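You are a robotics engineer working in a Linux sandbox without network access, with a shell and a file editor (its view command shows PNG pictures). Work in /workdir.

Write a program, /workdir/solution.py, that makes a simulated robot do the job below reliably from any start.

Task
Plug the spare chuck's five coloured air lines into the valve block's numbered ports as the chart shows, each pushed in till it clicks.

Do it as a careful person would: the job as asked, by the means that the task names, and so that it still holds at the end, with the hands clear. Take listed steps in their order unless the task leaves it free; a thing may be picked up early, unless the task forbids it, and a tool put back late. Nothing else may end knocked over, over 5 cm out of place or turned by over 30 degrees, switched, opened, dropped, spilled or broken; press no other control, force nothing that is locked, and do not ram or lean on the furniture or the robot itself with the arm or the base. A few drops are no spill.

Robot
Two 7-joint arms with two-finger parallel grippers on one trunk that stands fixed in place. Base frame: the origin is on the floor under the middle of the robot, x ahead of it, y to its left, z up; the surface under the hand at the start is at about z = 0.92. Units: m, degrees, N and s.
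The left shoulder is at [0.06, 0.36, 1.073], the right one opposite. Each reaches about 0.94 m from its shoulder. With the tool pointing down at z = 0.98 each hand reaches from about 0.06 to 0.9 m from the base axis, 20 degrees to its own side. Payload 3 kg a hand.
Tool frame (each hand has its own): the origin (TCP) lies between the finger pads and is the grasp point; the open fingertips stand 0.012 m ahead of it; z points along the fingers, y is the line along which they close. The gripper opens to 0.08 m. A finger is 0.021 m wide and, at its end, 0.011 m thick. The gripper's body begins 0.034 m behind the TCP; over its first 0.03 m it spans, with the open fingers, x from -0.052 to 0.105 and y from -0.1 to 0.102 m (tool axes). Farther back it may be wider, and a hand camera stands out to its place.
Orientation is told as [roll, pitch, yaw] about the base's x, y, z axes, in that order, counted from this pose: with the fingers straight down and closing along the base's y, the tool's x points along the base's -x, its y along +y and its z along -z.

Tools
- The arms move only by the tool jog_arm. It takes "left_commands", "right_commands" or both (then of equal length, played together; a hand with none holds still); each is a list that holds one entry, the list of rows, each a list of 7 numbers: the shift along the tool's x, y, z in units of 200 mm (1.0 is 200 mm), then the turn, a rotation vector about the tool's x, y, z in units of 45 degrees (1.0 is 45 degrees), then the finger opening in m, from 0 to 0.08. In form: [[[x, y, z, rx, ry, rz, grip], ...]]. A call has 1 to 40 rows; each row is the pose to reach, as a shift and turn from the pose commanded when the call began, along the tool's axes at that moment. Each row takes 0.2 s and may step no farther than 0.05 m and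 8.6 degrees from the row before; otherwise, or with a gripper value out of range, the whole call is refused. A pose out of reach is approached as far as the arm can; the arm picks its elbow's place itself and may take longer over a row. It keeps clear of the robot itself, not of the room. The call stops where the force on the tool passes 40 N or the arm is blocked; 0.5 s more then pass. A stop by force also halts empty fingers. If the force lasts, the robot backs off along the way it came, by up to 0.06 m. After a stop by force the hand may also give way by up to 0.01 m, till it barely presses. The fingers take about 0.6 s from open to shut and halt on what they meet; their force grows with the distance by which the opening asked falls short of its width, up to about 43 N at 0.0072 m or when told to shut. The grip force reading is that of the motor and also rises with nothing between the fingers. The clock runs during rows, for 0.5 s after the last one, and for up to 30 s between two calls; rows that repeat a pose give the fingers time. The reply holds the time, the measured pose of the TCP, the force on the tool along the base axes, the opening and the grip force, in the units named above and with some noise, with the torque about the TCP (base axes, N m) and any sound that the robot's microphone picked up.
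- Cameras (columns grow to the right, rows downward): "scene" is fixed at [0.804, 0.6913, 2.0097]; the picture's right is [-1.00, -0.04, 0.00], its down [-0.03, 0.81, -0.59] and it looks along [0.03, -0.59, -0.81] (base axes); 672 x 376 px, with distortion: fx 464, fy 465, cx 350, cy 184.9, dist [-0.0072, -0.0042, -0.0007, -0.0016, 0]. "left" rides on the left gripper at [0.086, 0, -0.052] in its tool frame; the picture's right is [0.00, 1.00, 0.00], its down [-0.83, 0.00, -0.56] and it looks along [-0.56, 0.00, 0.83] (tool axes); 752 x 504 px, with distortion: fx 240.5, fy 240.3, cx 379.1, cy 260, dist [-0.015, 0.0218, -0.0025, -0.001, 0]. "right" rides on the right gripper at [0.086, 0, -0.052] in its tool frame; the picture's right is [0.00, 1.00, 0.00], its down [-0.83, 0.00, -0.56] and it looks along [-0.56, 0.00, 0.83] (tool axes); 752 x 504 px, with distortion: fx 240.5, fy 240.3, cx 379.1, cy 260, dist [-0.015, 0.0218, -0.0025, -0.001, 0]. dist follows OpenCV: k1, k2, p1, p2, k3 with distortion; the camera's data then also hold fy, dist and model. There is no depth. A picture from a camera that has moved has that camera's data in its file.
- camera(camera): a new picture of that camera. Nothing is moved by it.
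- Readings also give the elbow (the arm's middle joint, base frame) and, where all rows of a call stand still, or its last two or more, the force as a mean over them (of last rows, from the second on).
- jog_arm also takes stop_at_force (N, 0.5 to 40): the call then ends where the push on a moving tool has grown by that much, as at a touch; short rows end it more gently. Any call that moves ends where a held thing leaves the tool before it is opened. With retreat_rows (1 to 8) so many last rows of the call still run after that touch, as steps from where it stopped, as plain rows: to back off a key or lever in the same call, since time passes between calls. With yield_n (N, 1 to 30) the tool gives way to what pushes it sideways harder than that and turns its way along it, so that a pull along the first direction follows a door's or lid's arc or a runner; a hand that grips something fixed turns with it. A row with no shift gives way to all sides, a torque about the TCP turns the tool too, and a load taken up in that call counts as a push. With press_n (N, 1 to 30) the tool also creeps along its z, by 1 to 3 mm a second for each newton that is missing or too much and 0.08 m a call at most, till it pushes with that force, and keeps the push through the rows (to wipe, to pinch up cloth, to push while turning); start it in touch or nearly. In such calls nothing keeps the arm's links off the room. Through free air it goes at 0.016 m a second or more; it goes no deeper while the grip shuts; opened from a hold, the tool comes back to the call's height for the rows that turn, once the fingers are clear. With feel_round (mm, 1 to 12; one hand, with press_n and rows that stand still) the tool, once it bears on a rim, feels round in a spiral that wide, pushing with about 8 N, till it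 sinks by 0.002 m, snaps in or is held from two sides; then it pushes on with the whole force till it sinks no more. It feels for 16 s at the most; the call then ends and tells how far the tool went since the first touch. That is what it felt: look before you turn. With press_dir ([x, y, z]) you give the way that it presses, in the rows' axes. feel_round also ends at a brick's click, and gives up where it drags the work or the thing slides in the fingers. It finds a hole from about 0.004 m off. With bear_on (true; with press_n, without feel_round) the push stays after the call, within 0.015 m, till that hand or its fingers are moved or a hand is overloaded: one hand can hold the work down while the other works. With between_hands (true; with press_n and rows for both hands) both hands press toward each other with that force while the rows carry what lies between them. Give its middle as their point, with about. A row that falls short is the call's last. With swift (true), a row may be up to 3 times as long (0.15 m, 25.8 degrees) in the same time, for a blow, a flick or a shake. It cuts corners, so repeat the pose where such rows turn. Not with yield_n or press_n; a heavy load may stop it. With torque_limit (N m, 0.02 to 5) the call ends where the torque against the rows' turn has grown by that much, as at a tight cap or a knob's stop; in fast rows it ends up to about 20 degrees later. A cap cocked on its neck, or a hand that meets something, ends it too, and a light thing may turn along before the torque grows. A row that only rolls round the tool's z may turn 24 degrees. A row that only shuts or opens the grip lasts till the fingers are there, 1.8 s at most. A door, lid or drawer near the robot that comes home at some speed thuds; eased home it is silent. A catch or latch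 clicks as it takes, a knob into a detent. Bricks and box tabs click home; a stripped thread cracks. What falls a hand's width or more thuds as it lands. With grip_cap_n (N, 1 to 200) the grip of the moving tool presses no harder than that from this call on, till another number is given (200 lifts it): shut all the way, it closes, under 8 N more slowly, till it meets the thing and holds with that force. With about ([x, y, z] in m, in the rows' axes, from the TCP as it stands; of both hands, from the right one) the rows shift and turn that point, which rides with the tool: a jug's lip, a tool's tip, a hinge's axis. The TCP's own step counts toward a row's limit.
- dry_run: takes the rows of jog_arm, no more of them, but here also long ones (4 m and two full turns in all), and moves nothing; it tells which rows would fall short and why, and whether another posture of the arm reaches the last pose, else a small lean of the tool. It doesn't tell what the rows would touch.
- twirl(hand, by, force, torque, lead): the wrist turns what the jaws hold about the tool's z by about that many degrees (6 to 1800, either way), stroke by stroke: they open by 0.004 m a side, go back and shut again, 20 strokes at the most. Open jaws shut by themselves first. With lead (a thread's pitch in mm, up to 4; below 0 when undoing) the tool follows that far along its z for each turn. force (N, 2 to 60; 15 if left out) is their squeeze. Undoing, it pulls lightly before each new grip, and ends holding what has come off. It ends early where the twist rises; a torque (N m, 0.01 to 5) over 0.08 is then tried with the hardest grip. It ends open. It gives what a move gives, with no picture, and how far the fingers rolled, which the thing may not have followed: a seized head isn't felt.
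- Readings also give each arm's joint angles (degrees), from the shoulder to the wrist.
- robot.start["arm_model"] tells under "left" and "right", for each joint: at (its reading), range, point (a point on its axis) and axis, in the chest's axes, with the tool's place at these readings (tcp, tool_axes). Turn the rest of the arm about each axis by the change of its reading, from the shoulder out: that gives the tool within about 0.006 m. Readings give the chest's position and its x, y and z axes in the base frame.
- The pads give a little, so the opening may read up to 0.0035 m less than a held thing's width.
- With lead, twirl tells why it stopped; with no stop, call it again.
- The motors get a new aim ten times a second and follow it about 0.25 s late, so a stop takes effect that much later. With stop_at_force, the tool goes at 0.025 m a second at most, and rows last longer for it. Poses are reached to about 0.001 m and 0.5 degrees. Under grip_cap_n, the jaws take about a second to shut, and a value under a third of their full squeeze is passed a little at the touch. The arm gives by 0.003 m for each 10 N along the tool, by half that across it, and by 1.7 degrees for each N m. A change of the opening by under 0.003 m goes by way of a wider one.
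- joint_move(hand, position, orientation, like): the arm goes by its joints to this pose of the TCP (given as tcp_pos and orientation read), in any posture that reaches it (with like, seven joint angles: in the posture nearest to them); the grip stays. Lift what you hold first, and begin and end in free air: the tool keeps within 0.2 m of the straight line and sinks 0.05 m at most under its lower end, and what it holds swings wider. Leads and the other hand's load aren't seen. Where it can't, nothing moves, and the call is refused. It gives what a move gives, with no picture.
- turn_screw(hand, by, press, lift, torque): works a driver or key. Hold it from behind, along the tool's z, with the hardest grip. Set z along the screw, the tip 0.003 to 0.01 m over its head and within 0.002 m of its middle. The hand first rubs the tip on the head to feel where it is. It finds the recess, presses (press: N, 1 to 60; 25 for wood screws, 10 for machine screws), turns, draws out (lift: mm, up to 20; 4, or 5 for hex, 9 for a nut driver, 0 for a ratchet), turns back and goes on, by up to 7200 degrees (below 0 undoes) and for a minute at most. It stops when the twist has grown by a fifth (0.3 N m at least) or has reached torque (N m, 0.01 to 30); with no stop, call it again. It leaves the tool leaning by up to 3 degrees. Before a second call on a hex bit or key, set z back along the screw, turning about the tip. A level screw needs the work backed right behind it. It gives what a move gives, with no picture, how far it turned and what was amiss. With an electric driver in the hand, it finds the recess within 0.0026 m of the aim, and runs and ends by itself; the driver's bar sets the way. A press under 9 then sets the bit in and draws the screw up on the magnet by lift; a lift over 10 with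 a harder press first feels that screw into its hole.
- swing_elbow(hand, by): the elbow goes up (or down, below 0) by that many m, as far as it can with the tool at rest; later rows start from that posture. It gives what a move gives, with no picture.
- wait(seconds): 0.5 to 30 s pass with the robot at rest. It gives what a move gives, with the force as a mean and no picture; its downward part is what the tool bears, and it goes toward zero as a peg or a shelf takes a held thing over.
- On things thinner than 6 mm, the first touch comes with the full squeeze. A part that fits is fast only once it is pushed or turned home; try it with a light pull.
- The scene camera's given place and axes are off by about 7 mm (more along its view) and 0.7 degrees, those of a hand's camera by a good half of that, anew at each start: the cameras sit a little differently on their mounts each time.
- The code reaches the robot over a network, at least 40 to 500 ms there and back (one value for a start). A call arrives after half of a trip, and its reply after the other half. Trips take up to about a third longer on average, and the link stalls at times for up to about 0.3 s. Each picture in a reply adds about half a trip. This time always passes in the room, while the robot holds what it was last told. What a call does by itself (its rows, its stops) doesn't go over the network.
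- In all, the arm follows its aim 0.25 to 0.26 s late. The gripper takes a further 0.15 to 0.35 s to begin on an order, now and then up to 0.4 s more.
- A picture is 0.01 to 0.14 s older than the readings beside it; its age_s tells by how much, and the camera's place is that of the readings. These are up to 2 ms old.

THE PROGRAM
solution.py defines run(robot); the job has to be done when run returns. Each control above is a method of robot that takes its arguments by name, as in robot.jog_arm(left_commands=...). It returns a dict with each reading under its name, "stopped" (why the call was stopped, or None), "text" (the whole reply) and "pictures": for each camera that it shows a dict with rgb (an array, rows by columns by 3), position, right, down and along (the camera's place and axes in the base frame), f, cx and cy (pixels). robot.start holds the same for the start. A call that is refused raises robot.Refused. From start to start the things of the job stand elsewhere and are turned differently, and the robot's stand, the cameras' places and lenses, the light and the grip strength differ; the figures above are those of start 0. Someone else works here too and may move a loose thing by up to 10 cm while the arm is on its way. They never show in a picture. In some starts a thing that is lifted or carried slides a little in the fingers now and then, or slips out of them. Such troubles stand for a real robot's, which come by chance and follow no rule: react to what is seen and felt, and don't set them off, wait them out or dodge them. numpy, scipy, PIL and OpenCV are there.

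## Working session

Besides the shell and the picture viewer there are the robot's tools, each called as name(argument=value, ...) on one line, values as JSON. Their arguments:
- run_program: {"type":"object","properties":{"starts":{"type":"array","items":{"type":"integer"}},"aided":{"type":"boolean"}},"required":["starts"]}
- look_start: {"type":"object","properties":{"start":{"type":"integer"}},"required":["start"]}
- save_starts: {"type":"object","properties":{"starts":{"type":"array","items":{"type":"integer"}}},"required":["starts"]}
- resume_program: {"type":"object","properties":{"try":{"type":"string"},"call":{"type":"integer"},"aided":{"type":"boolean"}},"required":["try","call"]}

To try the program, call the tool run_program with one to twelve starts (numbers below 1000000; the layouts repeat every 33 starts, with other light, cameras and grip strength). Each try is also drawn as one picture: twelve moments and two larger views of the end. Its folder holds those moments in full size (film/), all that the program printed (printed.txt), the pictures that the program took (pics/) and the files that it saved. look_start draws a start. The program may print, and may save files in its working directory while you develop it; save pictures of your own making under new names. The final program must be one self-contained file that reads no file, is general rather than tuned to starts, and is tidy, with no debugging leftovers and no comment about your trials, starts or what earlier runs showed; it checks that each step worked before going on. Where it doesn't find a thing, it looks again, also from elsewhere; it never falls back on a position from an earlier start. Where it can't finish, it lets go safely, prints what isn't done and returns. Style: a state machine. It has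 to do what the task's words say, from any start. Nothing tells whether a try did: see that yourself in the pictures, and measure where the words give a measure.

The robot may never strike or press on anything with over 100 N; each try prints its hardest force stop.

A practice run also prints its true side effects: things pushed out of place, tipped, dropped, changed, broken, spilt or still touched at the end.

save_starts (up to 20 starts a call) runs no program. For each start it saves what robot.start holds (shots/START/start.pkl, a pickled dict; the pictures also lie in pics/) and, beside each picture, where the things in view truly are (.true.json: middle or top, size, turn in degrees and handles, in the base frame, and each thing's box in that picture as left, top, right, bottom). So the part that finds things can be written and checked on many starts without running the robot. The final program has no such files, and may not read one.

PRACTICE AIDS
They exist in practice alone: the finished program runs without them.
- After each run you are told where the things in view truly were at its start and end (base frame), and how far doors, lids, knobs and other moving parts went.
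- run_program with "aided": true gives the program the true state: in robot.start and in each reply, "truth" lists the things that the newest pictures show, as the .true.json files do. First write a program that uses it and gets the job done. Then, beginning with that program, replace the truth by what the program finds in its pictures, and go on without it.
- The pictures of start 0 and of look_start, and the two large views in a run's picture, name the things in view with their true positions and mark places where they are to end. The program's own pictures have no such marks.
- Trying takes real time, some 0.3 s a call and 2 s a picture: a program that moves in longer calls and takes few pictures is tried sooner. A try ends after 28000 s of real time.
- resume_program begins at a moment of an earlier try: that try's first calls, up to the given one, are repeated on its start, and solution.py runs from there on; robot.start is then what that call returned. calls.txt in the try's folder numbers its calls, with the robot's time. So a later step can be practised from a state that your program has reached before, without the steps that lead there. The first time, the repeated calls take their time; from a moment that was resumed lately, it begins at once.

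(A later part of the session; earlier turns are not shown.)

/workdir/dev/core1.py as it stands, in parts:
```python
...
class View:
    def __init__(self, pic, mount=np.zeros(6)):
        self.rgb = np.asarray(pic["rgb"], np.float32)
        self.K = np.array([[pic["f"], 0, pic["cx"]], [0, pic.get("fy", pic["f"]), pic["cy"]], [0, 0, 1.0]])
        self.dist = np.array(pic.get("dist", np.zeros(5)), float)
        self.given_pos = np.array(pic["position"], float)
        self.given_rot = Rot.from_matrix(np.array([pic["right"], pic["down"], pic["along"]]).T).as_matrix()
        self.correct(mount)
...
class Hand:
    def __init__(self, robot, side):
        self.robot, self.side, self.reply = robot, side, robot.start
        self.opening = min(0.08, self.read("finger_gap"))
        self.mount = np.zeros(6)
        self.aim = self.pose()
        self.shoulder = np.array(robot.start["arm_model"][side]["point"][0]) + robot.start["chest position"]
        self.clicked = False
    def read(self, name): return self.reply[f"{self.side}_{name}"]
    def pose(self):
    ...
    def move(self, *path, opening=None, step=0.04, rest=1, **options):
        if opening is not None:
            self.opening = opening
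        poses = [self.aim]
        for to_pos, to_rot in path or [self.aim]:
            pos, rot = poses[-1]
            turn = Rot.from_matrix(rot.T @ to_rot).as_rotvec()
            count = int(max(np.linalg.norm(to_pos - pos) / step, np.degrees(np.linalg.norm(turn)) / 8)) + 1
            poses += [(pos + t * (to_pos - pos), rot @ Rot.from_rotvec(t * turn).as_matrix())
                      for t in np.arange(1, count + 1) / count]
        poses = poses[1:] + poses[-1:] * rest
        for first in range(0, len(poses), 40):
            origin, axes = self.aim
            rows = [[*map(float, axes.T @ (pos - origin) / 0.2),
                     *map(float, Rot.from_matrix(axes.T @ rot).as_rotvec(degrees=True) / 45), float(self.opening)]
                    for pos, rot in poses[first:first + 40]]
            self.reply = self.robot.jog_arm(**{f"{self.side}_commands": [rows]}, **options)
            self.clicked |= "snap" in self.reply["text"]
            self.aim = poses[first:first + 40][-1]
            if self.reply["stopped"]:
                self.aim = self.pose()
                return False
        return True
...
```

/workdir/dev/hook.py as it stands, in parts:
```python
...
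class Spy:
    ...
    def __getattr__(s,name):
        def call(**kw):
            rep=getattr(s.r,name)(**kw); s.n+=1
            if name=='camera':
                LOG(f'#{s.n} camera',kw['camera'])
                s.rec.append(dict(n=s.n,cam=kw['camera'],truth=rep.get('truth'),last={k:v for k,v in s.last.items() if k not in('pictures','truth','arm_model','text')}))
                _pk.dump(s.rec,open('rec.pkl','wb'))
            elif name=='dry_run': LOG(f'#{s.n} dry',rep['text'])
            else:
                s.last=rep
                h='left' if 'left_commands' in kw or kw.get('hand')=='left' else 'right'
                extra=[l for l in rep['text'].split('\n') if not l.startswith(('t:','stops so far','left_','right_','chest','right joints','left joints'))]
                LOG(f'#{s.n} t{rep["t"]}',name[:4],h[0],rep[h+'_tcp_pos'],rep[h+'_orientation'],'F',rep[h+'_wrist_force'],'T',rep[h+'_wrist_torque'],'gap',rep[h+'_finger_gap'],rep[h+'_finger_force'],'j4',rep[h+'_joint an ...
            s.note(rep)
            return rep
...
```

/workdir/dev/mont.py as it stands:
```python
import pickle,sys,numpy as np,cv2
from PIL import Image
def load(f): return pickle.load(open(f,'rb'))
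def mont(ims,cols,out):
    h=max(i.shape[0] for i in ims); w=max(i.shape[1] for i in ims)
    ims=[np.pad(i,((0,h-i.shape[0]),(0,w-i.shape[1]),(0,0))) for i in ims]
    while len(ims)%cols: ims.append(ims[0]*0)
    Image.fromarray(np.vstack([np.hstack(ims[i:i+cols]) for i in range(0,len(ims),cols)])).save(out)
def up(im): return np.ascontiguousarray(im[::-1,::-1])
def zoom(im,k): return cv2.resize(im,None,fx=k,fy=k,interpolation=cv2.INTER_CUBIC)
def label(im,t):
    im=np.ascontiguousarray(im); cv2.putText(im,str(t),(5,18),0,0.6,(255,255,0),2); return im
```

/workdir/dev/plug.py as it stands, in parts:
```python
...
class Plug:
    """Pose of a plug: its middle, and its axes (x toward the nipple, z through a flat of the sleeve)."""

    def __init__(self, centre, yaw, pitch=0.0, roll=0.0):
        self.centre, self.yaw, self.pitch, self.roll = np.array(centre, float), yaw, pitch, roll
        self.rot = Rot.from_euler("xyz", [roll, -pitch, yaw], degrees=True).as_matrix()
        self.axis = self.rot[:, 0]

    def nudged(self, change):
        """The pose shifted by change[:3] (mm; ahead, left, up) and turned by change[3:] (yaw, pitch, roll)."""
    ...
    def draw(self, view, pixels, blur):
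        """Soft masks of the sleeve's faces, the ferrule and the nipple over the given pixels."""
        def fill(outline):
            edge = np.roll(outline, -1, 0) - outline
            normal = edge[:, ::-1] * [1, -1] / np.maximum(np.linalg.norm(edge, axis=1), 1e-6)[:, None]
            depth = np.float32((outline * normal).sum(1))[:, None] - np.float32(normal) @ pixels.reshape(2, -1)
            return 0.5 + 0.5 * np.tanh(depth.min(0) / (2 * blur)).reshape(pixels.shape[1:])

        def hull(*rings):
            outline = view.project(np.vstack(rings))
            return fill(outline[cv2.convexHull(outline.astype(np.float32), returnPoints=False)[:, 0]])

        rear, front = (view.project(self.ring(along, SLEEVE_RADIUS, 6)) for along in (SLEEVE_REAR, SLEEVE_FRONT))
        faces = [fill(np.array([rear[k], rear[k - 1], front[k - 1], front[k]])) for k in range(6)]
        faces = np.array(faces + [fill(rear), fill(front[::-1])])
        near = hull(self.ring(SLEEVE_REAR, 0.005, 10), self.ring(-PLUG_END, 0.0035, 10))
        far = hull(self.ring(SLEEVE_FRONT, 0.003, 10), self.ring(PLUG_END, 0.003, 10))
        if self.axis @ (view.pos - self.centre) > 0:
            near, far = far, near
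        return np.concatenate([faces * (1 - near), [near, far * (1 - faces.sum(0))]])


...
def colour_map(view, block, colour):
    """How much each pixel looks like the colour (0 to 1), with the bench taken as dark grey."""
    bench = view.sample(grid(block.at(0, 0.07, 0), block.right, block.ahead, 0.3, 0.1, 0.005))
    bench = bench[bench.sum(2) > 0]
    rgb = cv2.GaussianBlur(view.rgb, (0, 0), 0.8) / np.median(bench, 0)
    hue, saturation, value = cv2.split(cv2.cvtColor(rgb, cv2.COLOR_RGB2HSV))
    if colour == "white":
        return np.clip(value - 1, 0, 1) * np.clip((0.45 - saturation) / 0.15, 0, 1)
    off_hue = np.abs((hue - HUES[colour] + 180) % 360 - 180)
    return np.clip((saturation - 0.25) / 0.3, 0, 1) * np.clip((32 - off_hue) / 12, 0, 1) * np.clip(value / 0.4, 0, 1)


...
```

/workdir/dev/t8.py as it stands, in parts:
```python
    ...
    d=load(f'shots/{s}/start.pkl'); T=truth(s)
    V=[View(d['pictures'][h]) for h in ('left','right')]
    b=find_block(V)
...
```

View /workdir/v/a.png

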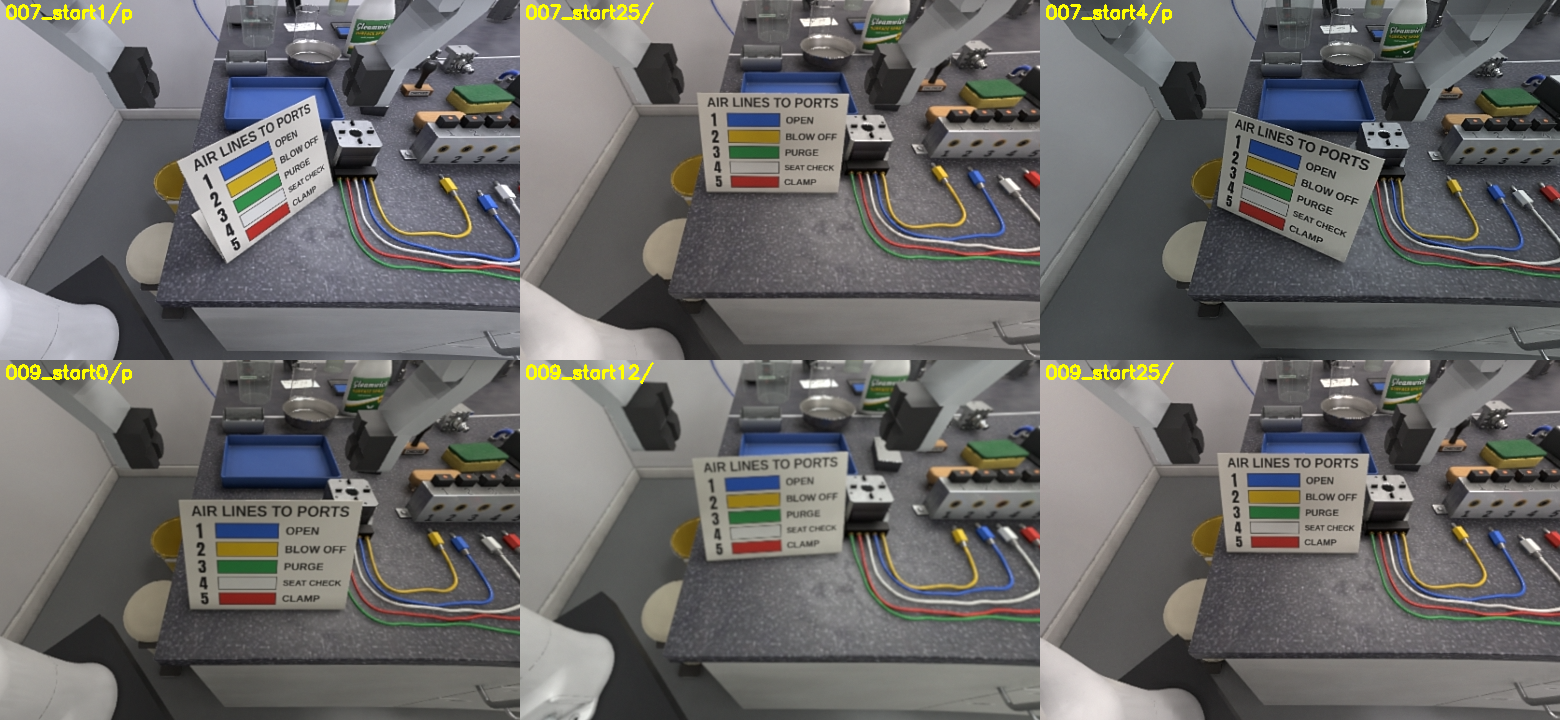

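```bash
cd /workdir; cat > dev/main.py <<'E'
"""Plug the spare chuck's five air lines into the valve block, as the chart shows.

The left hand's camera reads the chart. The right hand measures the block, then takes the plugs one
by one from the bench and pushes each into its port till it clicks. A plug that lies where another
line is going to hang is first laid aside. Lengths are in m, angles in degrees.
"""
from collections import Counter, namedtuple
from itertools import product

import cv2
import numpy as np
from scipy.optimize import least_squares, linear_sum_assignment
from scipy.spatial.transform import Rotation as Rot

X, Y, Z = np.eye(3)
TOOL_DOWN = np.diag([-1.0, 1.0, -1.0])

# The valve block.
BENCH_Z = 0.92
PORT_PITCH, PORT_HEIGHT = 0.038, 0.036
BUTTON_HEIGHT, BUTTON_SETBACK = 0.077, 0.029

# A plug, along its axis from its middle: ferrule, six-sided sleeve, nipple.
SLEEVE_REAR, SLEEVE_FRONT, PLUG_END = -0.0134, 0.0098, 0.023
SLEEVE_RADIUS, LYING_HEIGHT = 0.0079, 0.007
SEAT = 0.010  # from the block's face to the middle of a plug that is home
HUES = {"red": 2, "yellow": 48, "green": 135, "blue": 220}
COLOURS = (*HUES, "white")

# Handling.
PLUGGING_GRIP = 0.005  # how far behind the plug's middle the pads take it
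REAR_GRIPS = (0.016, 0.026, 0.036)  # the same, to draw a plug out of a tight place
OPENING = 0.022
LEAN = 7
OVER_LINES = 0.062  # height at which a carried plug passes over the seated ones
STAND_OFF = 0.008  # from the face to the nipple before the push
LEFT_HAND_REST = np.array([0.38, 0.42, 1.3])


def unit(v):
    return v / np.linalg.norm(v)


def heading(yaw):
    return np.array([np.cos(np.radians(yaw)), np.sin(np.radians(yaw)), 0.0])


def wrap(angle):
    return (angle + 180) % 360 - 180


def tool_rot(yaw, lean=0.0, roll=0.0):
    """Tool axes with the fingers down, closing across the heading and leaning toward it."""
    return Rot.from_euler("xyz", [roll, -lean, yaw], degrees=True).as_matrix() @ TOOL_DOWN


def between(a, b, t):
    """The pose that lies the share t of the way from pose a to pose b."""
    turn = Rot.from_matrix(a[1].T @ b[1]).as_rotvec()
    return a[0] + t * (b[0] - a[0]), a[1] @ Rot.from_rotvec(t * turn).as_matrix()


def grid(centre, across, down, width, height, step):
    u = np.arange(-round(width / 2 / step), round(width / 2 / step) + 1) * step
    v = np.arange(-round(height / 2 / step), round(height / 2 / step) + 1) * step
    return centre + u[None, :, None] * across + v[:, None, None] * down


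# ---------------------------------------------------------------------------------------------
# Cameras and the valve block


class View:
    """A picture with its camera. Mount is the camera's shift and turn from its given place."""

    def __init__(self, picture, mount=np.zeros(6)):
        self.rgb = np.asarray(picture["rgb"], np.float32)
        self.focal = np.array([picture["f"], picture.get("fy", picture["f"])])
        self.middle = np.array([picture["cx"], picture["cy"]])
        self.dist = np.array(picture.get("dist", np.zeros(5)), float)
        self.given_pos = np.array(picture["position"], float)
        self.given_rot = Rot.from_matrix(np.array([picture[k] for k in ("right", "down", "along")]).T).as_matrix()
        self.correct(mount)

    def correct(self, mount):
        self.pos = self.given_pos + self.given_rot @ mount[:3]
        self.rot = self.given_rot @ Rot.from_rotvec(mount[3:]).as_matrix()

    def project(self, points):
        q = (np.asarray(points, float) - self.pos) @ self.rot
        depth = np.maximum(q[..., 2], 1e-3)
        x, y = np.clip(q[..., 0] / depth, -3, 3), np.clip(q[..., 1] / depth, -3, 3)
        k1, k2, p1, p2, k3 = self.dist
        r2 = x * x + y * y
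        gain = 1 + r2 * (k1 + r2 * (k2 + r2 * k3))
        u = x * gain + 2 * p1 * x * y + p2 * (r2 + 2 * x * x)
        v = y * gain + p1 * (r2 + 2 * y * y) + 2 * p2 * x * y
        return np.stack([u, v], -1) * self.focal + self.middle

    def sample(self, points, image=None):
        uv = self.project(points).astype(np.float32)
        return cv2.remap(self.rgb if image is None else image, uv[..., 0], uv[..., 1], cv2.INTER_LINEAR)


class Block:
    """Pose of the valve block: its middle port, and the heading that leads into the ports."""

    def __init__(self, middle, yaw):
        self.middle, self.yaw = np.array(middle, float), yaw
        self.ahead = heading(yaw)
        self.right = np.cross(self.ahead, Z)
        self.bench = self.middle[2] - PORT_HEIGHT

    def port(self, number):
        return self.middle + (number - 3) * PORT_PITCH * self.right

    def at(self, side, back, up):
        """The point so far right of the middle port, before the face and over the bench."""
        return self.middle + side * self.right - back * self.ahead + (up - PORT_HEIGHT) * Z

    def side(self, point):
        return (point - self.middle) @ self.right

    def back(self, point):
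        return (self.middle - point) @ self.ahead


def spot_block(views):
    """Rough pose of the block from the row of five orange buttons on its top, or None."""
    points = grid(np.array([0.6, -0.1, BENCH_Z + BUTTON_HEIGHT]), X, Y, 0.9, 1.2, 0.0015)
    ring = (np.abs(np.hypot(*np.mgrid[-5:6, -5:6]) - 4.3) < 0.6).astype(np.uint8)
    rows = []
    for view in views:
        r, g, b = cv2.split(cv2.GaussianBlur(view.rgb, (0, 0), 0.7))
        orange = cv2.GaussianBlur(view.sample(points, r - b - np.abs(g - 0.6 * b - 0.4 * r)), (0, 0), 1.0)
        dot = orange - 0.5 * (cv2.dilate(orange, ring) + cv2.filter2D(orange, -1, ring / ring.sum()))
        peak = (dot == cv2.dilate(dot, np.ones((7, 7), np.uint8))) & (dot > 6)
        dots, strength = points[peak], dot[peak]
        apart = np.linalg.norm(dots[:, None] - dots[None], axis=2)
        for first, last in zip(*np.nonzero(np.triu(np.abs(apart - 4 * PORT_PITCH) < 0.008))):
            miss = np.linalg.norm(np.linspace(dots[first], dots[last], 5)[:, None] - dots[None], axis=2)
            if miss.min(1).max() < 0.004:
                row = miss.argmin(1)
                rows.append((strength[row].min(), dots[row].mean(0), unit(np.cross(Z, dots[last] - dots[first]))))
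    if not rows:
        return None
    _, centre, ahead = max(rows, key=lambda row: row[0])
    ahead = ahead * np.sign(ahead @ centre)
    middle = centre - BUTTON_SETBACK * ahead + (PORT_HEIGHT - BUTTON_HEIGHT) * Z
    return Block(middle, np.degrees(np.arctan2(ahead[1], ahead[0])))


def see_ports(view, block, slack):
    """Sights (view, port number, pixel) of the open ports' rings, within slack of their expected places."""
    step, size = 0.00025, 0.022
    radius = np.linalg.norm(grid(np.zeros(3), X, Y, size, size, step), axis=2)
    brass, shade = (cv2.GaussianBlur(np.float32(np.select([radius < 0.006, radius < 0.0085], levels[:2], levels[2])), (0, 0), 2)
                    for levels in ((0.0, 1.0, 0.0), (0.15, 0.7, 1.0)))
    sights = []
    for number in range(1, 6):
        points = grid(block.port(number), block.right, -Z, size + 2 * slack, size + 2 * slack, step)
        r, g, b = cv2.split(view.sample(points))
        score = (cv2.matchTemplate((r + g) / 2 - b, brass, cv2.TM_CCOEFF_NORMED)
                 + cv2.matchTemplate(g, shade, cv2.TM_CCOEFF_NORMED)) / 2
        row, column = np.unravel_index(score.argmax(), score.shape)
        if score.max() > 0.8 and 0 < min(row, column) and max(row, column) < len(score) - 1:
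            right, down = (step * (index - (len(score) - 1) / 2 + 0.5 * (a - c) / (a - 2 * top + c)) for index, (a, top, c)
                           in ((column, score[row, column - 1:column + 2]), (row, score[row - 1:row + 2, column])))
            sights.append((view, number, view.project(block.port(number) + right * block.right - down * Z)))
    return sights


def fit_block(sights, block, mount):
    """Fit the block's pose and the camera's mount to the sights. Also returns the block's uncertainty."""
    views = {view for view, _, _ in sights}

    def misfit(x):
        trial = Block(x[6:9], np.degrees(x[9]))
        for view in views:
            view.correct(x[:6])
        pixels = [(view.project(trial.port(number)) - pixel) / 0.2 for view, number, pixel in sights]
        return np.concatenate(pixels + [x[:3] / 0.004, x[3:6] / 0.008, [(trial.bench - BENCH_Z) / 0.01]])

    start = np.r_[mount, block.middle, np.radians(block.yaw)]
    fit = least_squares(misfit, start, x_scale=0.001, loss="soft_l1", f_scale=2)
    spread = np.sqrt(np.abs(np.diag(np.linalg.pinv(fit.jac.T @ fit.jac))[6:9]).max())
    return Block(fit.x[6:9], np.degrees(fit.x[9])), fit.x[:6], spread * max(1.0, np.sqrt(np.mean(fit.fun ** 2)))


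# ---------------------------------------------------------------------------------------------
# Colours and the chart


def colour_map(view, block, colour):
    """How much each pixel looks like the colour (0 to 1), with the bench taken as dark grey."""
    bench = view.sample(grid(block.at(-0.05, 0.07, 0), block.right, block.ahead, 0.4, 0.12, 0.005))
    bench = bench[bench.sum(2) > 0]
    grey = np.median(bench if len(bench) > 50 else view.rgb.reshape(-1, 3), 0)
    hue, saturation, value = cv2.split(cv2.cvtColor(cv2.GaussianBlur(view.rgb, (0, 0), 0.8) / grey, cv2.COLOR_RGB2HSV))
    if colour == "white":
        return np.clip(value - 1, 0, 1) * np.clip((0.45 - saturation) / 0.15, 0, 1)
    hue_fits = np.clip((32 - np.abs(wrap(hue - HUES[colour]))) / 12, 0, 1)
    return hue_fits * np.clip((saturation - 0.25) / 0.3, 0, 1) * np.clip(value / 0.4, 0, 1)


def find_swatches(view, block, colour):
    """Solid bars of the colour, each as its middle and its long side in pixels."""
    mask = np.uint8(colour_map(view, block, colour) > 0.5)
    bars = []
    for outline in cv2.findContours(mask, cv2.RETR_EXTERNAL, cv2.CHAIN_APPROX_NONE)[0]:
        m = cv2.moments(outline)
        if m["m00"] > 100 and m["m00"] > 0.85 * cv2.contourArea(cv2.convexHull(outline)):
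            spreads, axes = np.linalg.eigh(np.array([[m["mu20"], m["mu11"]], [m["mu11"], m["mu02"]]]) / m["m00"])
            if 2 < np.sqrt(spreads[1] / spreads[0]) < 8:
                bars.append((np.array([m["m10"], m["m01"]]) / m["m00"], np.sqrt(12 * spreads[1]) * axes[:, 1]))
    return bars


def digit_scores(view, middle, along, down):
    """How well the digits 1 to 5 match the print on the left of a swatch; down is one row's step."""
    cell = np.float32(middle + grid(np.zeros(3), X, Y, 48, 48, 1)[..., :2] @ [along / 96, down / 32] - 0.77 * along)
    ink = -cv2.remap(view.rgb[..., 1], cell[..., 0], cell[..., 1], cv2.INTER_LINEAR)
    scores = []
    for digit in "12345":
        glyph = cv2.putText(np.zeros((120, 100), np.uint8), digit, (10, 100), cv2.FONT_HERSHEY_SIMPLEX, 3.7, 255, 15)
        glyph = cv2.GaussianBlur(np.float32(cv2.resize(glyph, (24, 32), interpolation=cv2.INTER_AREA)), (0, 0), 1.2)
        scores.append(cv2.matchTemplate(ink, glyph, cv2.TM_CCOEFF_NORMED).max())
    return scores


def read_chart(view, block):
    """The port number for each colour, or None. The four hued swatches must stand in one column,
    in the rows that their digits name; white has the row that is left."""
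    upward = unit(np.subtract(*view.project(view.pos + view.rot[:, 2] + np.outer([0.01, 0], Z))))
    for bars in product(*(find_swatches(view, block, colour) for colour in HUES)):
        middles, sides = (np.array(part) for part in zip(*bars))
        lengths = np.linalg.norm(sides, axis=1)
        column = middles[(middles @ upward).argmin()] - middles[(middles @ upward).argmax()]
        if lengths.max() > 1.6 * lengths.min() or not 0.4 < np.linalg.norm(column) / lengths.mean() < 2:
            continue
        sides *= np.sign(sides @ [column[1], -column[0]])[:, None]
        for rows_apart in (4, 3):
            scores = np.array([digit_scores(view, middle, side, column / rows_apart * np.linalg.norm(side) / lengths.mean())
                               for middle, side in zip(middles, sides)])
            numbers = linear_sum_assignment(scores, maximize=True)[1] + 1
            (step, _), off_line = np.polyfit(numbers, middles, 1, full=True)[:2]
            in_rows = step @ column > 0 and np.sqrt(off_line.sum()) < 0.35 * np.linalg.norm(step)
            if in_rows and scores[range(4), numbers - 1].min() > 0.5:
                return dict(zip(COLOURS, [*map(int, numbers), 15 - int(numbers.sum())]))
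    return None


# ---------------------------------------------------------------------------------------------
# Plugs


class Plug:
    """Pose of a plug: its middle, and its axes (x toward the nipple, z through a flat of the sleeve)."""

    def __init__(self, centre, yaw, pitch=0.0, roll=0.0):
        self.centre, self.yaw, self.pitch, self.roll = np.array(centre, float), yaw, pitch, roll
        self.rot = Rot.from_euler("xyz", [roll, -pitch, yaw], degrees=True).as_matrix()
        self.axis = self.rot[:, 0]
        self.tip = self.centre + PLUG_END * self.axis

    def nudged(self, change):
        """The pose shifted by change[:3] (mm ahead, left, up) and turned by change[3:] (yaw, pitch, roll)."""
        ahead = heading(self.yaw)
        shift = change[0] * ahead + change[1] * np.cross(Z, ahead) + change[2] * Z
        return Plug(self.centre + shift / 1000, self.yaw + change[3], self.pitch + change[4], self.roll + change[5])

    def resting_height(self):
        """Height of its middle when, pitched as it is, it just touches the bench."""
        rise, run = self.axis[2], np.cos(np.radians(self.pitch))
        return max(LYING_HEIGHT * run - min(SLEEVE_REAR * rise, SLEEVE_FRONT * rise), 0.003 * run + PLUG_END * abs(rise))

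    def ring(self, along, radius, corners):
        angle = np.arange(corners) * 2 * np.pi / corners
        return self.centre + np.c_[np.full(corners, along), radius * np.cos(angle), radius * np.sin(angle)] @ self.rot.T

    def draw(self, view, pixels, blur):
        """Soft masks of the sleeve's faces, the ferrule and the nipple over the given pixels."""
        def fill(outline):
            edge = np.roll(outline, -1, 0) - outline
            normal = edge[:, ::-1] * [1, -1] / np.maximum(np.linalg.norm(edge, axis=1), 1e-6)[:, None]
            depth = np.float32((outline * normal).sum(1))[:, None] - np.float32(normal) @ pixels.reshape(2, -1)
            return 0.5 + 0.5 * np.tanh(depth.min(0) / (2 * blur)).reshape(pixels.shape[1:])

        def hull(*rings):
            outline = view.project(np.vstack(rings))
            return fill(outline[cv2.convexHull(np.float32(outline), returnPoints=False)[:, 0]])

        rear, front = (view.project(self.ring(along, SLEEVE_RADIUS, 6)) for along in (SLEEVE_REAR, SLEEVE_FRONT))
        sides = [np.array([rear[k], rear[k - 1], front[k - 1], front[k]]) for k in range(6)]
        faces = np.array([fill(outline) for outline in sides + [rear, front[::-1]]])
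        near = hull(self.ring(SLEEVE_REAR, 0.005, 10), self.ring(-PLUG_END, 0.0035, 10))
        far = hull(self.ring(SLEEVE_FRONT, 0.003, 10), self.ring(PLUG_END, 0.003, 10))
        if self.axis @ (view.pos - self.centre) > 0:
            near, far = far, near
        return np.dstack([*(faces * (1 - near)), near, far * (1 - faces.sum(0))])


def edges_round(view, plug, blur, detail):
    """The patch of the view round a plug: its pixels, which of them count, and their edges. None if out of view."""
    outline = view.project(np.vstack([plug.ring(along, SLEEVE_RADIUS + 0.004, 12)
                                      for along in (SLEEVE_REAR - 0.003, SLEEVE_FRONT + 0.003)]))
    low, high = outline.min(0).astype(int) - 6, outline.max(0).astype(int) + 7
    if (low < 0).any() or (high > view.rgb.shape[1::-1]).any():
        return None
    inside = cv2.fillConvexPoly(np.zeros((high - low)[::-1], np.uint8), cv2.convexHull(np.int32(outline - low)), 1) > 0
    patch = np.sqrt(view.rgb[low[1]:high[1], low[0]:high[0]])
    patch = cv2.GaussianBlur(patch - 0.6 * patch.mean(2, keepdims=True), (0, 0), blur)
    edges = (patch - cv2.blur(patch, detail))[inside]
    pixels = np.float32(np.meshgrid(np.arange(low[0], high[0]), np.arange(low[1], high[1])))
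    return view, pixels, inside, edges / (np.linalg.norm(edges) + 1e-6)


def fit_plug(views, plug, slack=(4, 4, 4, 10, 10, 8)):
    """Move the plug's pose till its drawing explains the edges in the views. Slack tells how far each
    number of Plug.nudged may plausibly change. Returns the pose and the share that it explains."""
    slack = np.array(slack, float)
    for blur, detail in ((1.2, (21, 21)), (0.5, (9, 9))):
        patches = list(filter(None, (edges_round(view, plug, blur, detail) for view in views)))
        if not patches:
            return plug, 0.0

        def misfit(x):
            trial, parts = plug.nudged(x * slack), []
            for view, pixels, inside, edges in patches:
                masks = trial.draw(view, pixels, blur)
                basis = (masks - cv2.blur(masks, detail))[inside].astype(float)
                shades = np.linalg.solve(basis.T @ basis + 0.3 * np.eye(basis.shape[1]), basis.T @ edges)
                parts.append((edges - basis @ shades).ravel())
            return np.concatenate(parts + [0.04 * x])

        x = np.zeros(6)
        rest = misfit(x)
        for _ in range(12):
            slope = np.array([(misfit(x + 0.01 * e) - rest) / 0.01 for e in np.eye(6)])
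            step = np.linalg.solve(slope @ slope.T, -slope @ rest)
            step, rest = min([(0 * step, rest)] + [(g * step, misfit(x + g * step)) for g in (1.0, 2.5)],
                             key=lambda option: option[1] @ option[1])
            x = x + step
            if np.abs(step).max() < 0.01:
                break
        plug = plug.nudged(x * slack)
    return plug, 1 - rest[:-6] @ rest[:-6] / len(patches)


def plug_likeness(views, maps, poses):
    """For poses (rows of x, y, z, yaw, pitch): colour on the sleeve and on the line behind it, none round about."""
    sleeve = (-11, -6, -2, 3, 8)
    marks = [(1.0, [(x, y, z) for x in sleeve for y, z in ((-6, 2), (0, 7), (6, 2))]),
             (0.25, [(x, 0, 0) for x in (-26, -29, -32)]),
             (-0.7, [(x, y, 0) for x in sleeve for y in (-12, 12)]),
             (-0.3, [(14, -4, 7), (14, 0, 7), (14, 4, 7), (26, 0, 7), (32, 0, 3)]),
             (-0.2, [(-18, -6, 5), (-18, 6, 5), (-24, -6, 3), (-24, 6, 3)])]
    weights = np.concatenate([np.full(len(places), weight / len(places)) for weight, places in marks])
    turns = Rot.from_euler("yz", np.c_[-poses[:, 4], poses[:, 3]], degrees=True).as_matrix()
    points = poses[:, None, :3] + np.concatenate([places for _, places in marks]) / 1000 @ turns.transpose(0, 2, 1)
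    return np.mean([view.sample(points, shown) @ weights for view, shown in zip(views, maps)], 0)


def find_plug(views, block, colour):
    """Search the space before the block for the plug of this colour. Returns its pose or None."""
    maps = [colour_map(view, block, colour) for view in views]
    planes = np.array([grid(block.at(0.03, 0.125, up), block.right, block.ahead, 0.5, 0.24, 0.002)
                       for up in (0.011, 0.02, 0.03, 0.04)])
    coloured = [np.min([view.sample(plane, shown) for view, shown in zip(views, maps)], 0) for plane in planes]
    thick = np.array([cv2.blur(layer, (5, 5)) - cv2.blur(layer, (15, 15)) for layer in coloured])
    seeds = np.repeat(planes.reshape(-1, 3)[np.argsort(thick, None)[-400:]] - 0.004 * Z, 12, 0)
    chance = np.random.default_rng(0)
    poses = np.c_[seeds, block.yaw + chance.normal(0, 70, len(seeds)), np.zeros(len(seeds))]
    for spread in (1.0, 0.8, 0.6, 0.4, 0.3, 0.2, 0.1):
        poses += spread * chance.normal(size=poses.shape) * [0.003, 0.003, 0.003, 12, 8]
        poses[:, 2] = np.maximum(poses[:, 2], block.bench + LYING_HEIGHT)
        scores = plug_likeness(views, maps, poses) - 0.002 * np.abs(poses[:, 4])
        poses = np.repeat(poses[np.argsort(-scores)[:40]], 30, 0)
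    if scores.max() < 0.6:
        return None
    plug, explained = fit_plug(views, Plug(poses[0, :3], *poses[0, 3:]))
    return plug if explained > 0.2 else None


def looks_like(view, block, colour, plug):
    """Whether the view shows the colour all along the top of the sleeve."""
    top = plug.centre + np.outer(np.linspace(-0.01, 0.006, 9), plug.axis) + 0.006 * Z
    return view.sample(top[None], colour_map(view, block, colour)).mean() > 0.5


# ---------------------------------------------------------------------------------------------
# The hand, and room for it

Grasp = namedtuple("Grasp", "pos yaw lean opening grip")


class Hand:
    """One arm, moved by absolute poses (position, axes) of its TCP."""

    def __init__(self, robot, side):
        self.robot, self.side, self.reply = robot, side, robot.start
        self.shoulder = np.add(robot.start["arm_model"][side]["point"][0], robot.start["chest position"])
        self.opening = 0.08
        self.mount = np.zeros(6)
        self.aim, self.readings = self.pose(), 1
        self.clicked = False

    def read(self, name):
        return np.array(self.reply[f"{self.side}_{name}"])

    def pose(self):
        return self.read("tcp_pos"), Rot.from_euler("xyz", self.read("orientation"), degrees=True).as_matrix() @ TOOL_DOWN

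    def look(self):
        return View(self.robot.camera(camera=self.side)["pictures"][self.side], self.mount)

    def leans(self, stations, wanted=LEAN):
        """The leans with which the arm, neither folded nor stretched to its limit, reaches every
        (position, yaw). Those nearest to the wanted lean come first."""
        def excess(lean):
            spans = []
            for pos, yaw in stations:
                fingers = tool_rot(yaw, lean)[:, 2]
                wrist = pos - 0.207 * fingers - self.shoulder
                along = wrist @ fingers
                spans.append(np.hypot(np.linalg.norm(wrist - along * fingers) - 0.088, along))
            return max(0.0, 0.226 - min(spans), max(spans) - 0.70)

        excesses = {lean: excess(lean) for lean in sorted(range(-15, 24, 2), key=lambda lean: abs(lean - wanted))}
        return [lean for lean, over in excesses.items() if over == min(excesses.values())]

    def move(self, *path, opening=None, step=0.03, **options):
        """Go through the poses in straight lines. Returns whether the last one was reached unhindered."""
        self.opening = self.opening if opening is None else opening
        poses = [self.aim]
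        for goal in path:
            start = poses[-1]
            turn = np.degrees(Rot.from_matrix(start[1].T @ goal[1]).magnitude())
            count = int(max(np.linalg.norm(goal[0] - start[0]) / step, turn / 8)) + 1
            poses += [between(start, goal, (k + 1) / count) for k in range(count)]
        poses = poses[1:] + poses[-1:]
        for first in range(0, len(poses), 40):
            (origin, axes), part = self.aim, poses[first:first + 40]
            rows = [np.r_[axes.T @ (pos - origin) / 0.2, Rot.from_matrix(axes.T @ rot).as_rotvec(degrees=True) / 45,
                          self.opening].tolist() for pos, rot in part]
            self.reply = self.robot.jog_arm(**{f"{self.side}_commands": [rows]}, **options)
            self.clicked |= any(sound in line for line in self.reply["text"].splitlines()
                                if line.startswith("heard") for sound in ("snap", "click"))
            self.aim = part[-1]
            if self.reply["stopped"] or "press_n" in options:
                self.aim, self.readings = self.pose(), 1
                return False
        # Rows count from the commanded pose, which a stop changes; free moves show where it lies.
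        if path and np.linalg.norm(self.read("wrist_force")) < 3:
            short = np.linalg.norm(self.pose()[0] - self.aim[0]) > 0.008
            self.readings = 1 if short else min(self.readings + 1, 10)
            self.aim = between(self.aim, self.pose(), 1 / self.readings)
            return not short
        return True

    def shift(self, by, **options):
        return self.move((self.aim[0] + by, self.aim[1]), **options)


def rod(start, end, radius):
    points = np.linspace(start, end, int(np.linalg.norm(end - start) / 0.004) + 2)
    return np.c_[points, np.full(len(points), radius)]


def obstacles(block, ports, plugs):
    """Balls (x, y, z, radius) along the block, the chuck beside it, the plugs in these ports with their
    hanging lines, and these loose plugs. A hanging line gives way a little, so its radius is below zero."""
    parts = [rod(block.at(-0.1, back, up), block.at(0.1, back, up), 0.002)
             for back, up in ((0, 0.01), (0, 0.035), (0, 0.06), (-0.021, 0.078))]
    corner = block.at(-0.194, 0.022, 0.062)
    parts += [rod(corner, corner + 0.07 * way, 0.003) for way in (block.ahead, -block.right)]
    for number in ports:
        parts += [rod(block.port(number) - near * block.ahead, block.port(number) - far * block.ahead, radius)
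                  for near, far, radius in ((0, 0.017, 0.008), (0.017, 0.038, 0.005), (0.038, 0.09, -0.005))]
    for plug in plugs:
        parts += [rod(plug.centre + near * plug.axis, plug.centre + far * plug.axis, radius)
                  for near, far, radius in ((SLEEVE_FRONT, SLEEVE_REAR, 0.008), (SLEEVE_REAR, -0.06, 0.003))]
    return np.vstack(parts)


def overlap(grasp, balls, margin=0.0):
    """How deep the hand, widened by the margin, would reach into the obstacles at this grasp."""
    x, y, z = ((balls[:, :3] - grasp.pos) @ tool_rot(grasp.yaw, grasp.lean)).T
    fingers = grasp.opening / 2 + np.interp(-z, [-0.012, 0.006, 0.02], [0.011, 0.014, 0.026])
    gaps = [np.maximum(np.maximum(np.abs(x - middle) - depth, np.abs(y) - width) - margin, z - end)
            for middle, depth, width, end in ((0, 0.0105, fingers, 0.012), (0, 0.03, 0.102, -0.034), (-0.03, 0.022, 0.04, -0.046))]
    return max(0.0, (balls[:, 3] - np.min(gaps, 0)).max())


def grasp_of(plug, block, grip, lean, turn=0):
    """The grasp with the pads so far behind the plug's middle and the fingertips just over its underside."""
    point = plug.centre - grip * plug.axis
    underside = max(point[2] - LYING_HEIGHT, block.bench)
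    tilt = np.radians(lean)
    height = underside + 0.0015 + 0.012 * np.cos(tilt) + 0.0105 * abs(np.sin(tilt))
    fingers = tool_rot(plug.yaw + turn, lean)[:, 2]
    opening = (OPENING if grip < PLUG_END else OPENING - 0.006) + 0.0003 * max(0, abs(turn) - 5)
    return Grasp(point + (height - point[2]) / fingers[2] * fingers, plug.yaw + turn, lean, opening, grip)


# ---------------------------------------------------------------------------------------------
# The job


class GiveUp(Exception):
    pass


class Job:
    """State machine: each state does one step, checks it, and returns the next state."""

    def __init__(self, robot):
        self.robot = robot
        self.hand, self.left_hand = Hand(robot, "right"), Hand(robot, "left")
        self.tries = Counter()
        self.block = None
        self.chart = None  # colour: port number
        self.seated = set()
        self.loose = {}  # colour: pose at the last survey
        self.homes = {}  # colour: the last place where it lay well
        self.balks = Counter()  # colour: how often a grasp has failed since it was last moved
        self.views = []
        self.colour = None  # the plug being worked on
        self.spot = None  # where it is to be laid down; None if it goes to its port
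        self.grasp = None
        self.hold = None  # its pose from the TCP, with the hand's heading as x

    def run(self):
        state = self.find_block
        try:
            while state:
                state = state()
        except (GiveUp, self.robot.Refused) as reason:
            self.let_go()
            print(f"Not done: {reason}. Not plugged in: {', '.join(c for c in COLOURS if c not in self.seated)}.")

    def attempt(self, what, limit):
        self.tries[what] += 1
        if self.tries[what] > limit:
            raise GiveUp(f"could not {what}")
        return self.tries[what] - 1

    # ----- States: getting to know the work place

    def find_block(self):
        places = [(0.55, -0.05, 45), (0.42, -0.4, 0), (0.55, -0.25, 20), (0.55, 0.05, 45)]
        attempt = self.attempt("find the valve block", 1 + len(places))
        if attempt == 0:
            views = [View(self.robot.start["pictures"][side]) for side in ("left", "right")]
        else:
            x, y, yaw = places[attempt - 1]
            self.left_hand.move((LEFT_HAND_REST, tool_rot(0)))
            self.hand.move((np.array([x, y, BENCH_Z + 0.28]), tool_rot(yaw)), opening=0.08)
            views = [self.hand.look()]
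        self.block = spot_block(views)
        return self.measure_block if self.block else self.find_block

    def measure_block(self):
        """Look at the ports from all sides; that gives their places and the camera's true mount."""
        self.left_hand.move((LEFT_HAND_REST, tool_rot(0)))
        self.go_over(0, 0.06, 0.25)
        sights, spread = [], 1.0
        for count, (side, up, turn, lean, roll) in enumerate([
                (0, 0.125, 0, 13, 0), (0.02, 0.11, 25, 13, 0), (-0.02, 0.11, -25, 13, 0), (0, 0.115, 0, 13, 18),
                (0, 0.115, 0, 13, -18), (0, 0.12, 0, -9, 0), (0, 0.1, 0, 19, 0)]):
            self.go_over(side, 0.06, up, turn, lean, roll)
            sights += see_ports(self.hand.look(), self.block, 0.015 if count < 2 else 0.006)
            if len(sights) < 3:
                break
            self.block, self.hand.mount, spread = fit_block(sights, self.block, self.hand.mount)
        if spread > 0.0006:
            self.hand.mount = np.zeros(6)
            return self.find_block
        return self.consult_chart

    def consult_chart(self):
        places = [(-0.39, 0.22, 0.27, 0), (-0.39, 0.13, 0.22, 0), (-0.32, 0.22, 0.24, 25), (-0.44, 0.18, 0.24, -25),
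                  (-0.39, 0.26, 0.22, 0), (-0.35, 0.15, 0.36, 0)]
        side, back, up, turn = places[self.attempt("read the chart", len(places))]
        self.go_over(0.08, 0.04, 0.2)
        self.left_hand.move((self.block.at(side, back, up), tool_rot(self.block.yaw + turn, 5)))
        self.chart = read_chart(self.left_hand.look(), self.block)
        if not self.chart:
            return self.consult_chart
        self.left_hand.move((LEFT_HAND_REST, tool_rot(0)))
        return self.survey

    def survey(self):
        """Find every plug that is not in yet, each in a pair of views."""
        self.attempt("finish in a fair number of steps", 45)
        self.loose, self.views = {}, {}
        missing = [colour for colour in COLOURS if colour not in self.seated]
        for side, back, up, lean in ((0.005, 0.06, 0.125, 13), (0.005, 0.05, 0.17, -9), (-0.08, 0.06, 0.15, 1),
                                     (0.1, 0.06, 0.15, 1), (0.005, 0.09, 0.26, -13)):
            if not missing:
                break
            views = self.look_twice(side, back, up, lean)
            for colour in list(missing):
                plug = find_plug(views, self.block, colour)
                if plug:
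                    self.loose[colour], self.views[colour] = self.rested(plug), views
                    missing.remove(colour)
        if missing:
            self.attempt(f"find the {missing[0]} plug", 8)
            return self.choose if self.loose else self.survey
        return self.choose if self.loose else self.inspect

    def choose(self):
        """Work from the chuck's side outward, so that no line comes to lie on one that has yet to move."""
        first = min(self.loose, key=lambda colour: self.block.side(self.loose[colour].centre))
        chain = [first]
        while (under := self.buried_by(chain[-1])) and under not in chain:
            chain.append(under)
        self.colour, self.spot = chain[-1], None
        if under or len(chain) > 2:
            links = zip(chain, chain[1:] + [under])
            shifts = [(colour, self.free_spot(colour, self.chart[over])) for over, colour in links if colour]
            shifts = [(colour, spot) for colour, spot in shifts if spot]
            if shifts:
                self.colour, self.spot = min(shifts, key=lambda s: np.linalg.norm(s[1].centre - self.loose[s[0]].centre))
        return self.approach

    # ----- States: handling one plug

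    def approach(self):
        """Hover over the plug and make sure from close by that it is still there."""
        self.attempt(f"get hold of the {self.colour} plug", 14)
        plug = self.loose[self.colour]
        grasp = self.plan_grasp(plug)
        self.hand.move((self.at_height(grasp.pos, 0.08), tool_rot(grasp.yaw, grasp.lean)), opening=grasp.opening)
        view = self.hand.look()
        seen, explained = fit_plug([view], plug, (4, 4, 0.3, 10, 2, 4))
        if explained < 0.2 or np.linalg.norm(seen.centre - plug.centre) > 0.0035:
            return self.survey
        plug = self.loose[self.colour] = self.rested(fit_plug([view, view, *self.views[self.colour]], plug)[0])
        self.grasp = self.plan_grasp(plug)
        if self.grasp.grip == PLUGGING_GRIP and abs(plug.pitch) < 8:
            self.homes[self.colour] = plug if self.lies_flat(plug) else self.homes.get(self.colour, plug)
        elif not self.spot:
            self.spot = self.free_spot(self.colour) or self.homes.get(self.colour, plug)
        return self.take

    def take(self):
        hand, grasp, plug = self.hand, self.grasp, self.loose[self.colour]
        rot = tool_rot(grasp.yaw, grasp.lean)
        hand.move((self.at_height(grasp.pos, 0.07), rot), opening=grasp.opening)
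        if hand.move((grasp.pos + 0.008 * Z, rot), step=0.01, stop_at_force=8):
            hand.move((grasp.pos, rot), step=0.003, stop_at_force=8)
        too_high = hand.pose()[0][2] - grasp.pos[2]
        if abs(too_high) > 0.0009:
            hand.move((grasp.pos - min(0.5 * too_high, 0.001) * Z, rot), step=0.003, stop_at_force=8)
        if hand.pose()[0][2] - grasp.pos[2] < 0.002:
            hand.move(opening=0.0)
            if self.holding():
                middle = Rot.from_euler("z", -grasp.yaw, degrees=True).apply(plug.centre - hand.pose()[0])
                self.hold = Plug(middle * [1, 0, 1], 0, plug.pitch)
                self.balks[self.colour] = 0
                return self.lay_down if self.spot else self.carry
        self.balks[self.colour] += 1
        return self.withdraw

    def carry(self):
        mouth = self.block.port(self.chart[self.colour])
        if self.bring(mouth - STAND_OFF * self.block.ahead - self.held(np.zeros(3), self.block.yaw).tip):
            return self.line_up
        return self.put_back

    def line_up(self):
        """See whether the plug has slid in the fingers, and aim its nipple at the port."""
        block, hand = self.block, self.hand
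        expected = self.held()
        seen, explained = fit_plug([hand.look()], expected, (4, 0.5, 4, 2, 10, 20))
        slide = seen.tip - expected.tip
        if explained < 0.15 or abs(seen.pitch) > 10 or slide @ block.ahead < -0.008 or np.linalg.norm(slide) > 0.012:
            return self.put_back
        if abs(slide[2]) > 0.0013 or np.linalg.norm(slide) > 0.005 or abs(seen.roll) > 12:
            middle = Rot.from_euler("z", -block.yaw, degrees=True).apply(seen.centre - hand.pose()[0])
            self.hold = Plug(middle * [1, 0, 1], 0, seen.pitch, seen.roll)
        return self.push if self.aim_nipple(0.005) else self.put_back

    def push(self):
        """Push the plug in; if its nipple meets the rim, feel round for the hole."""
        block, hand = self.block, self.hand
        hand.clicked = False
        home = SEAT - PLUG_END
        self.aim_nipple(home - 0.004, 24)
        for _ in range(3):
            if hand.clicked or not self.holding():
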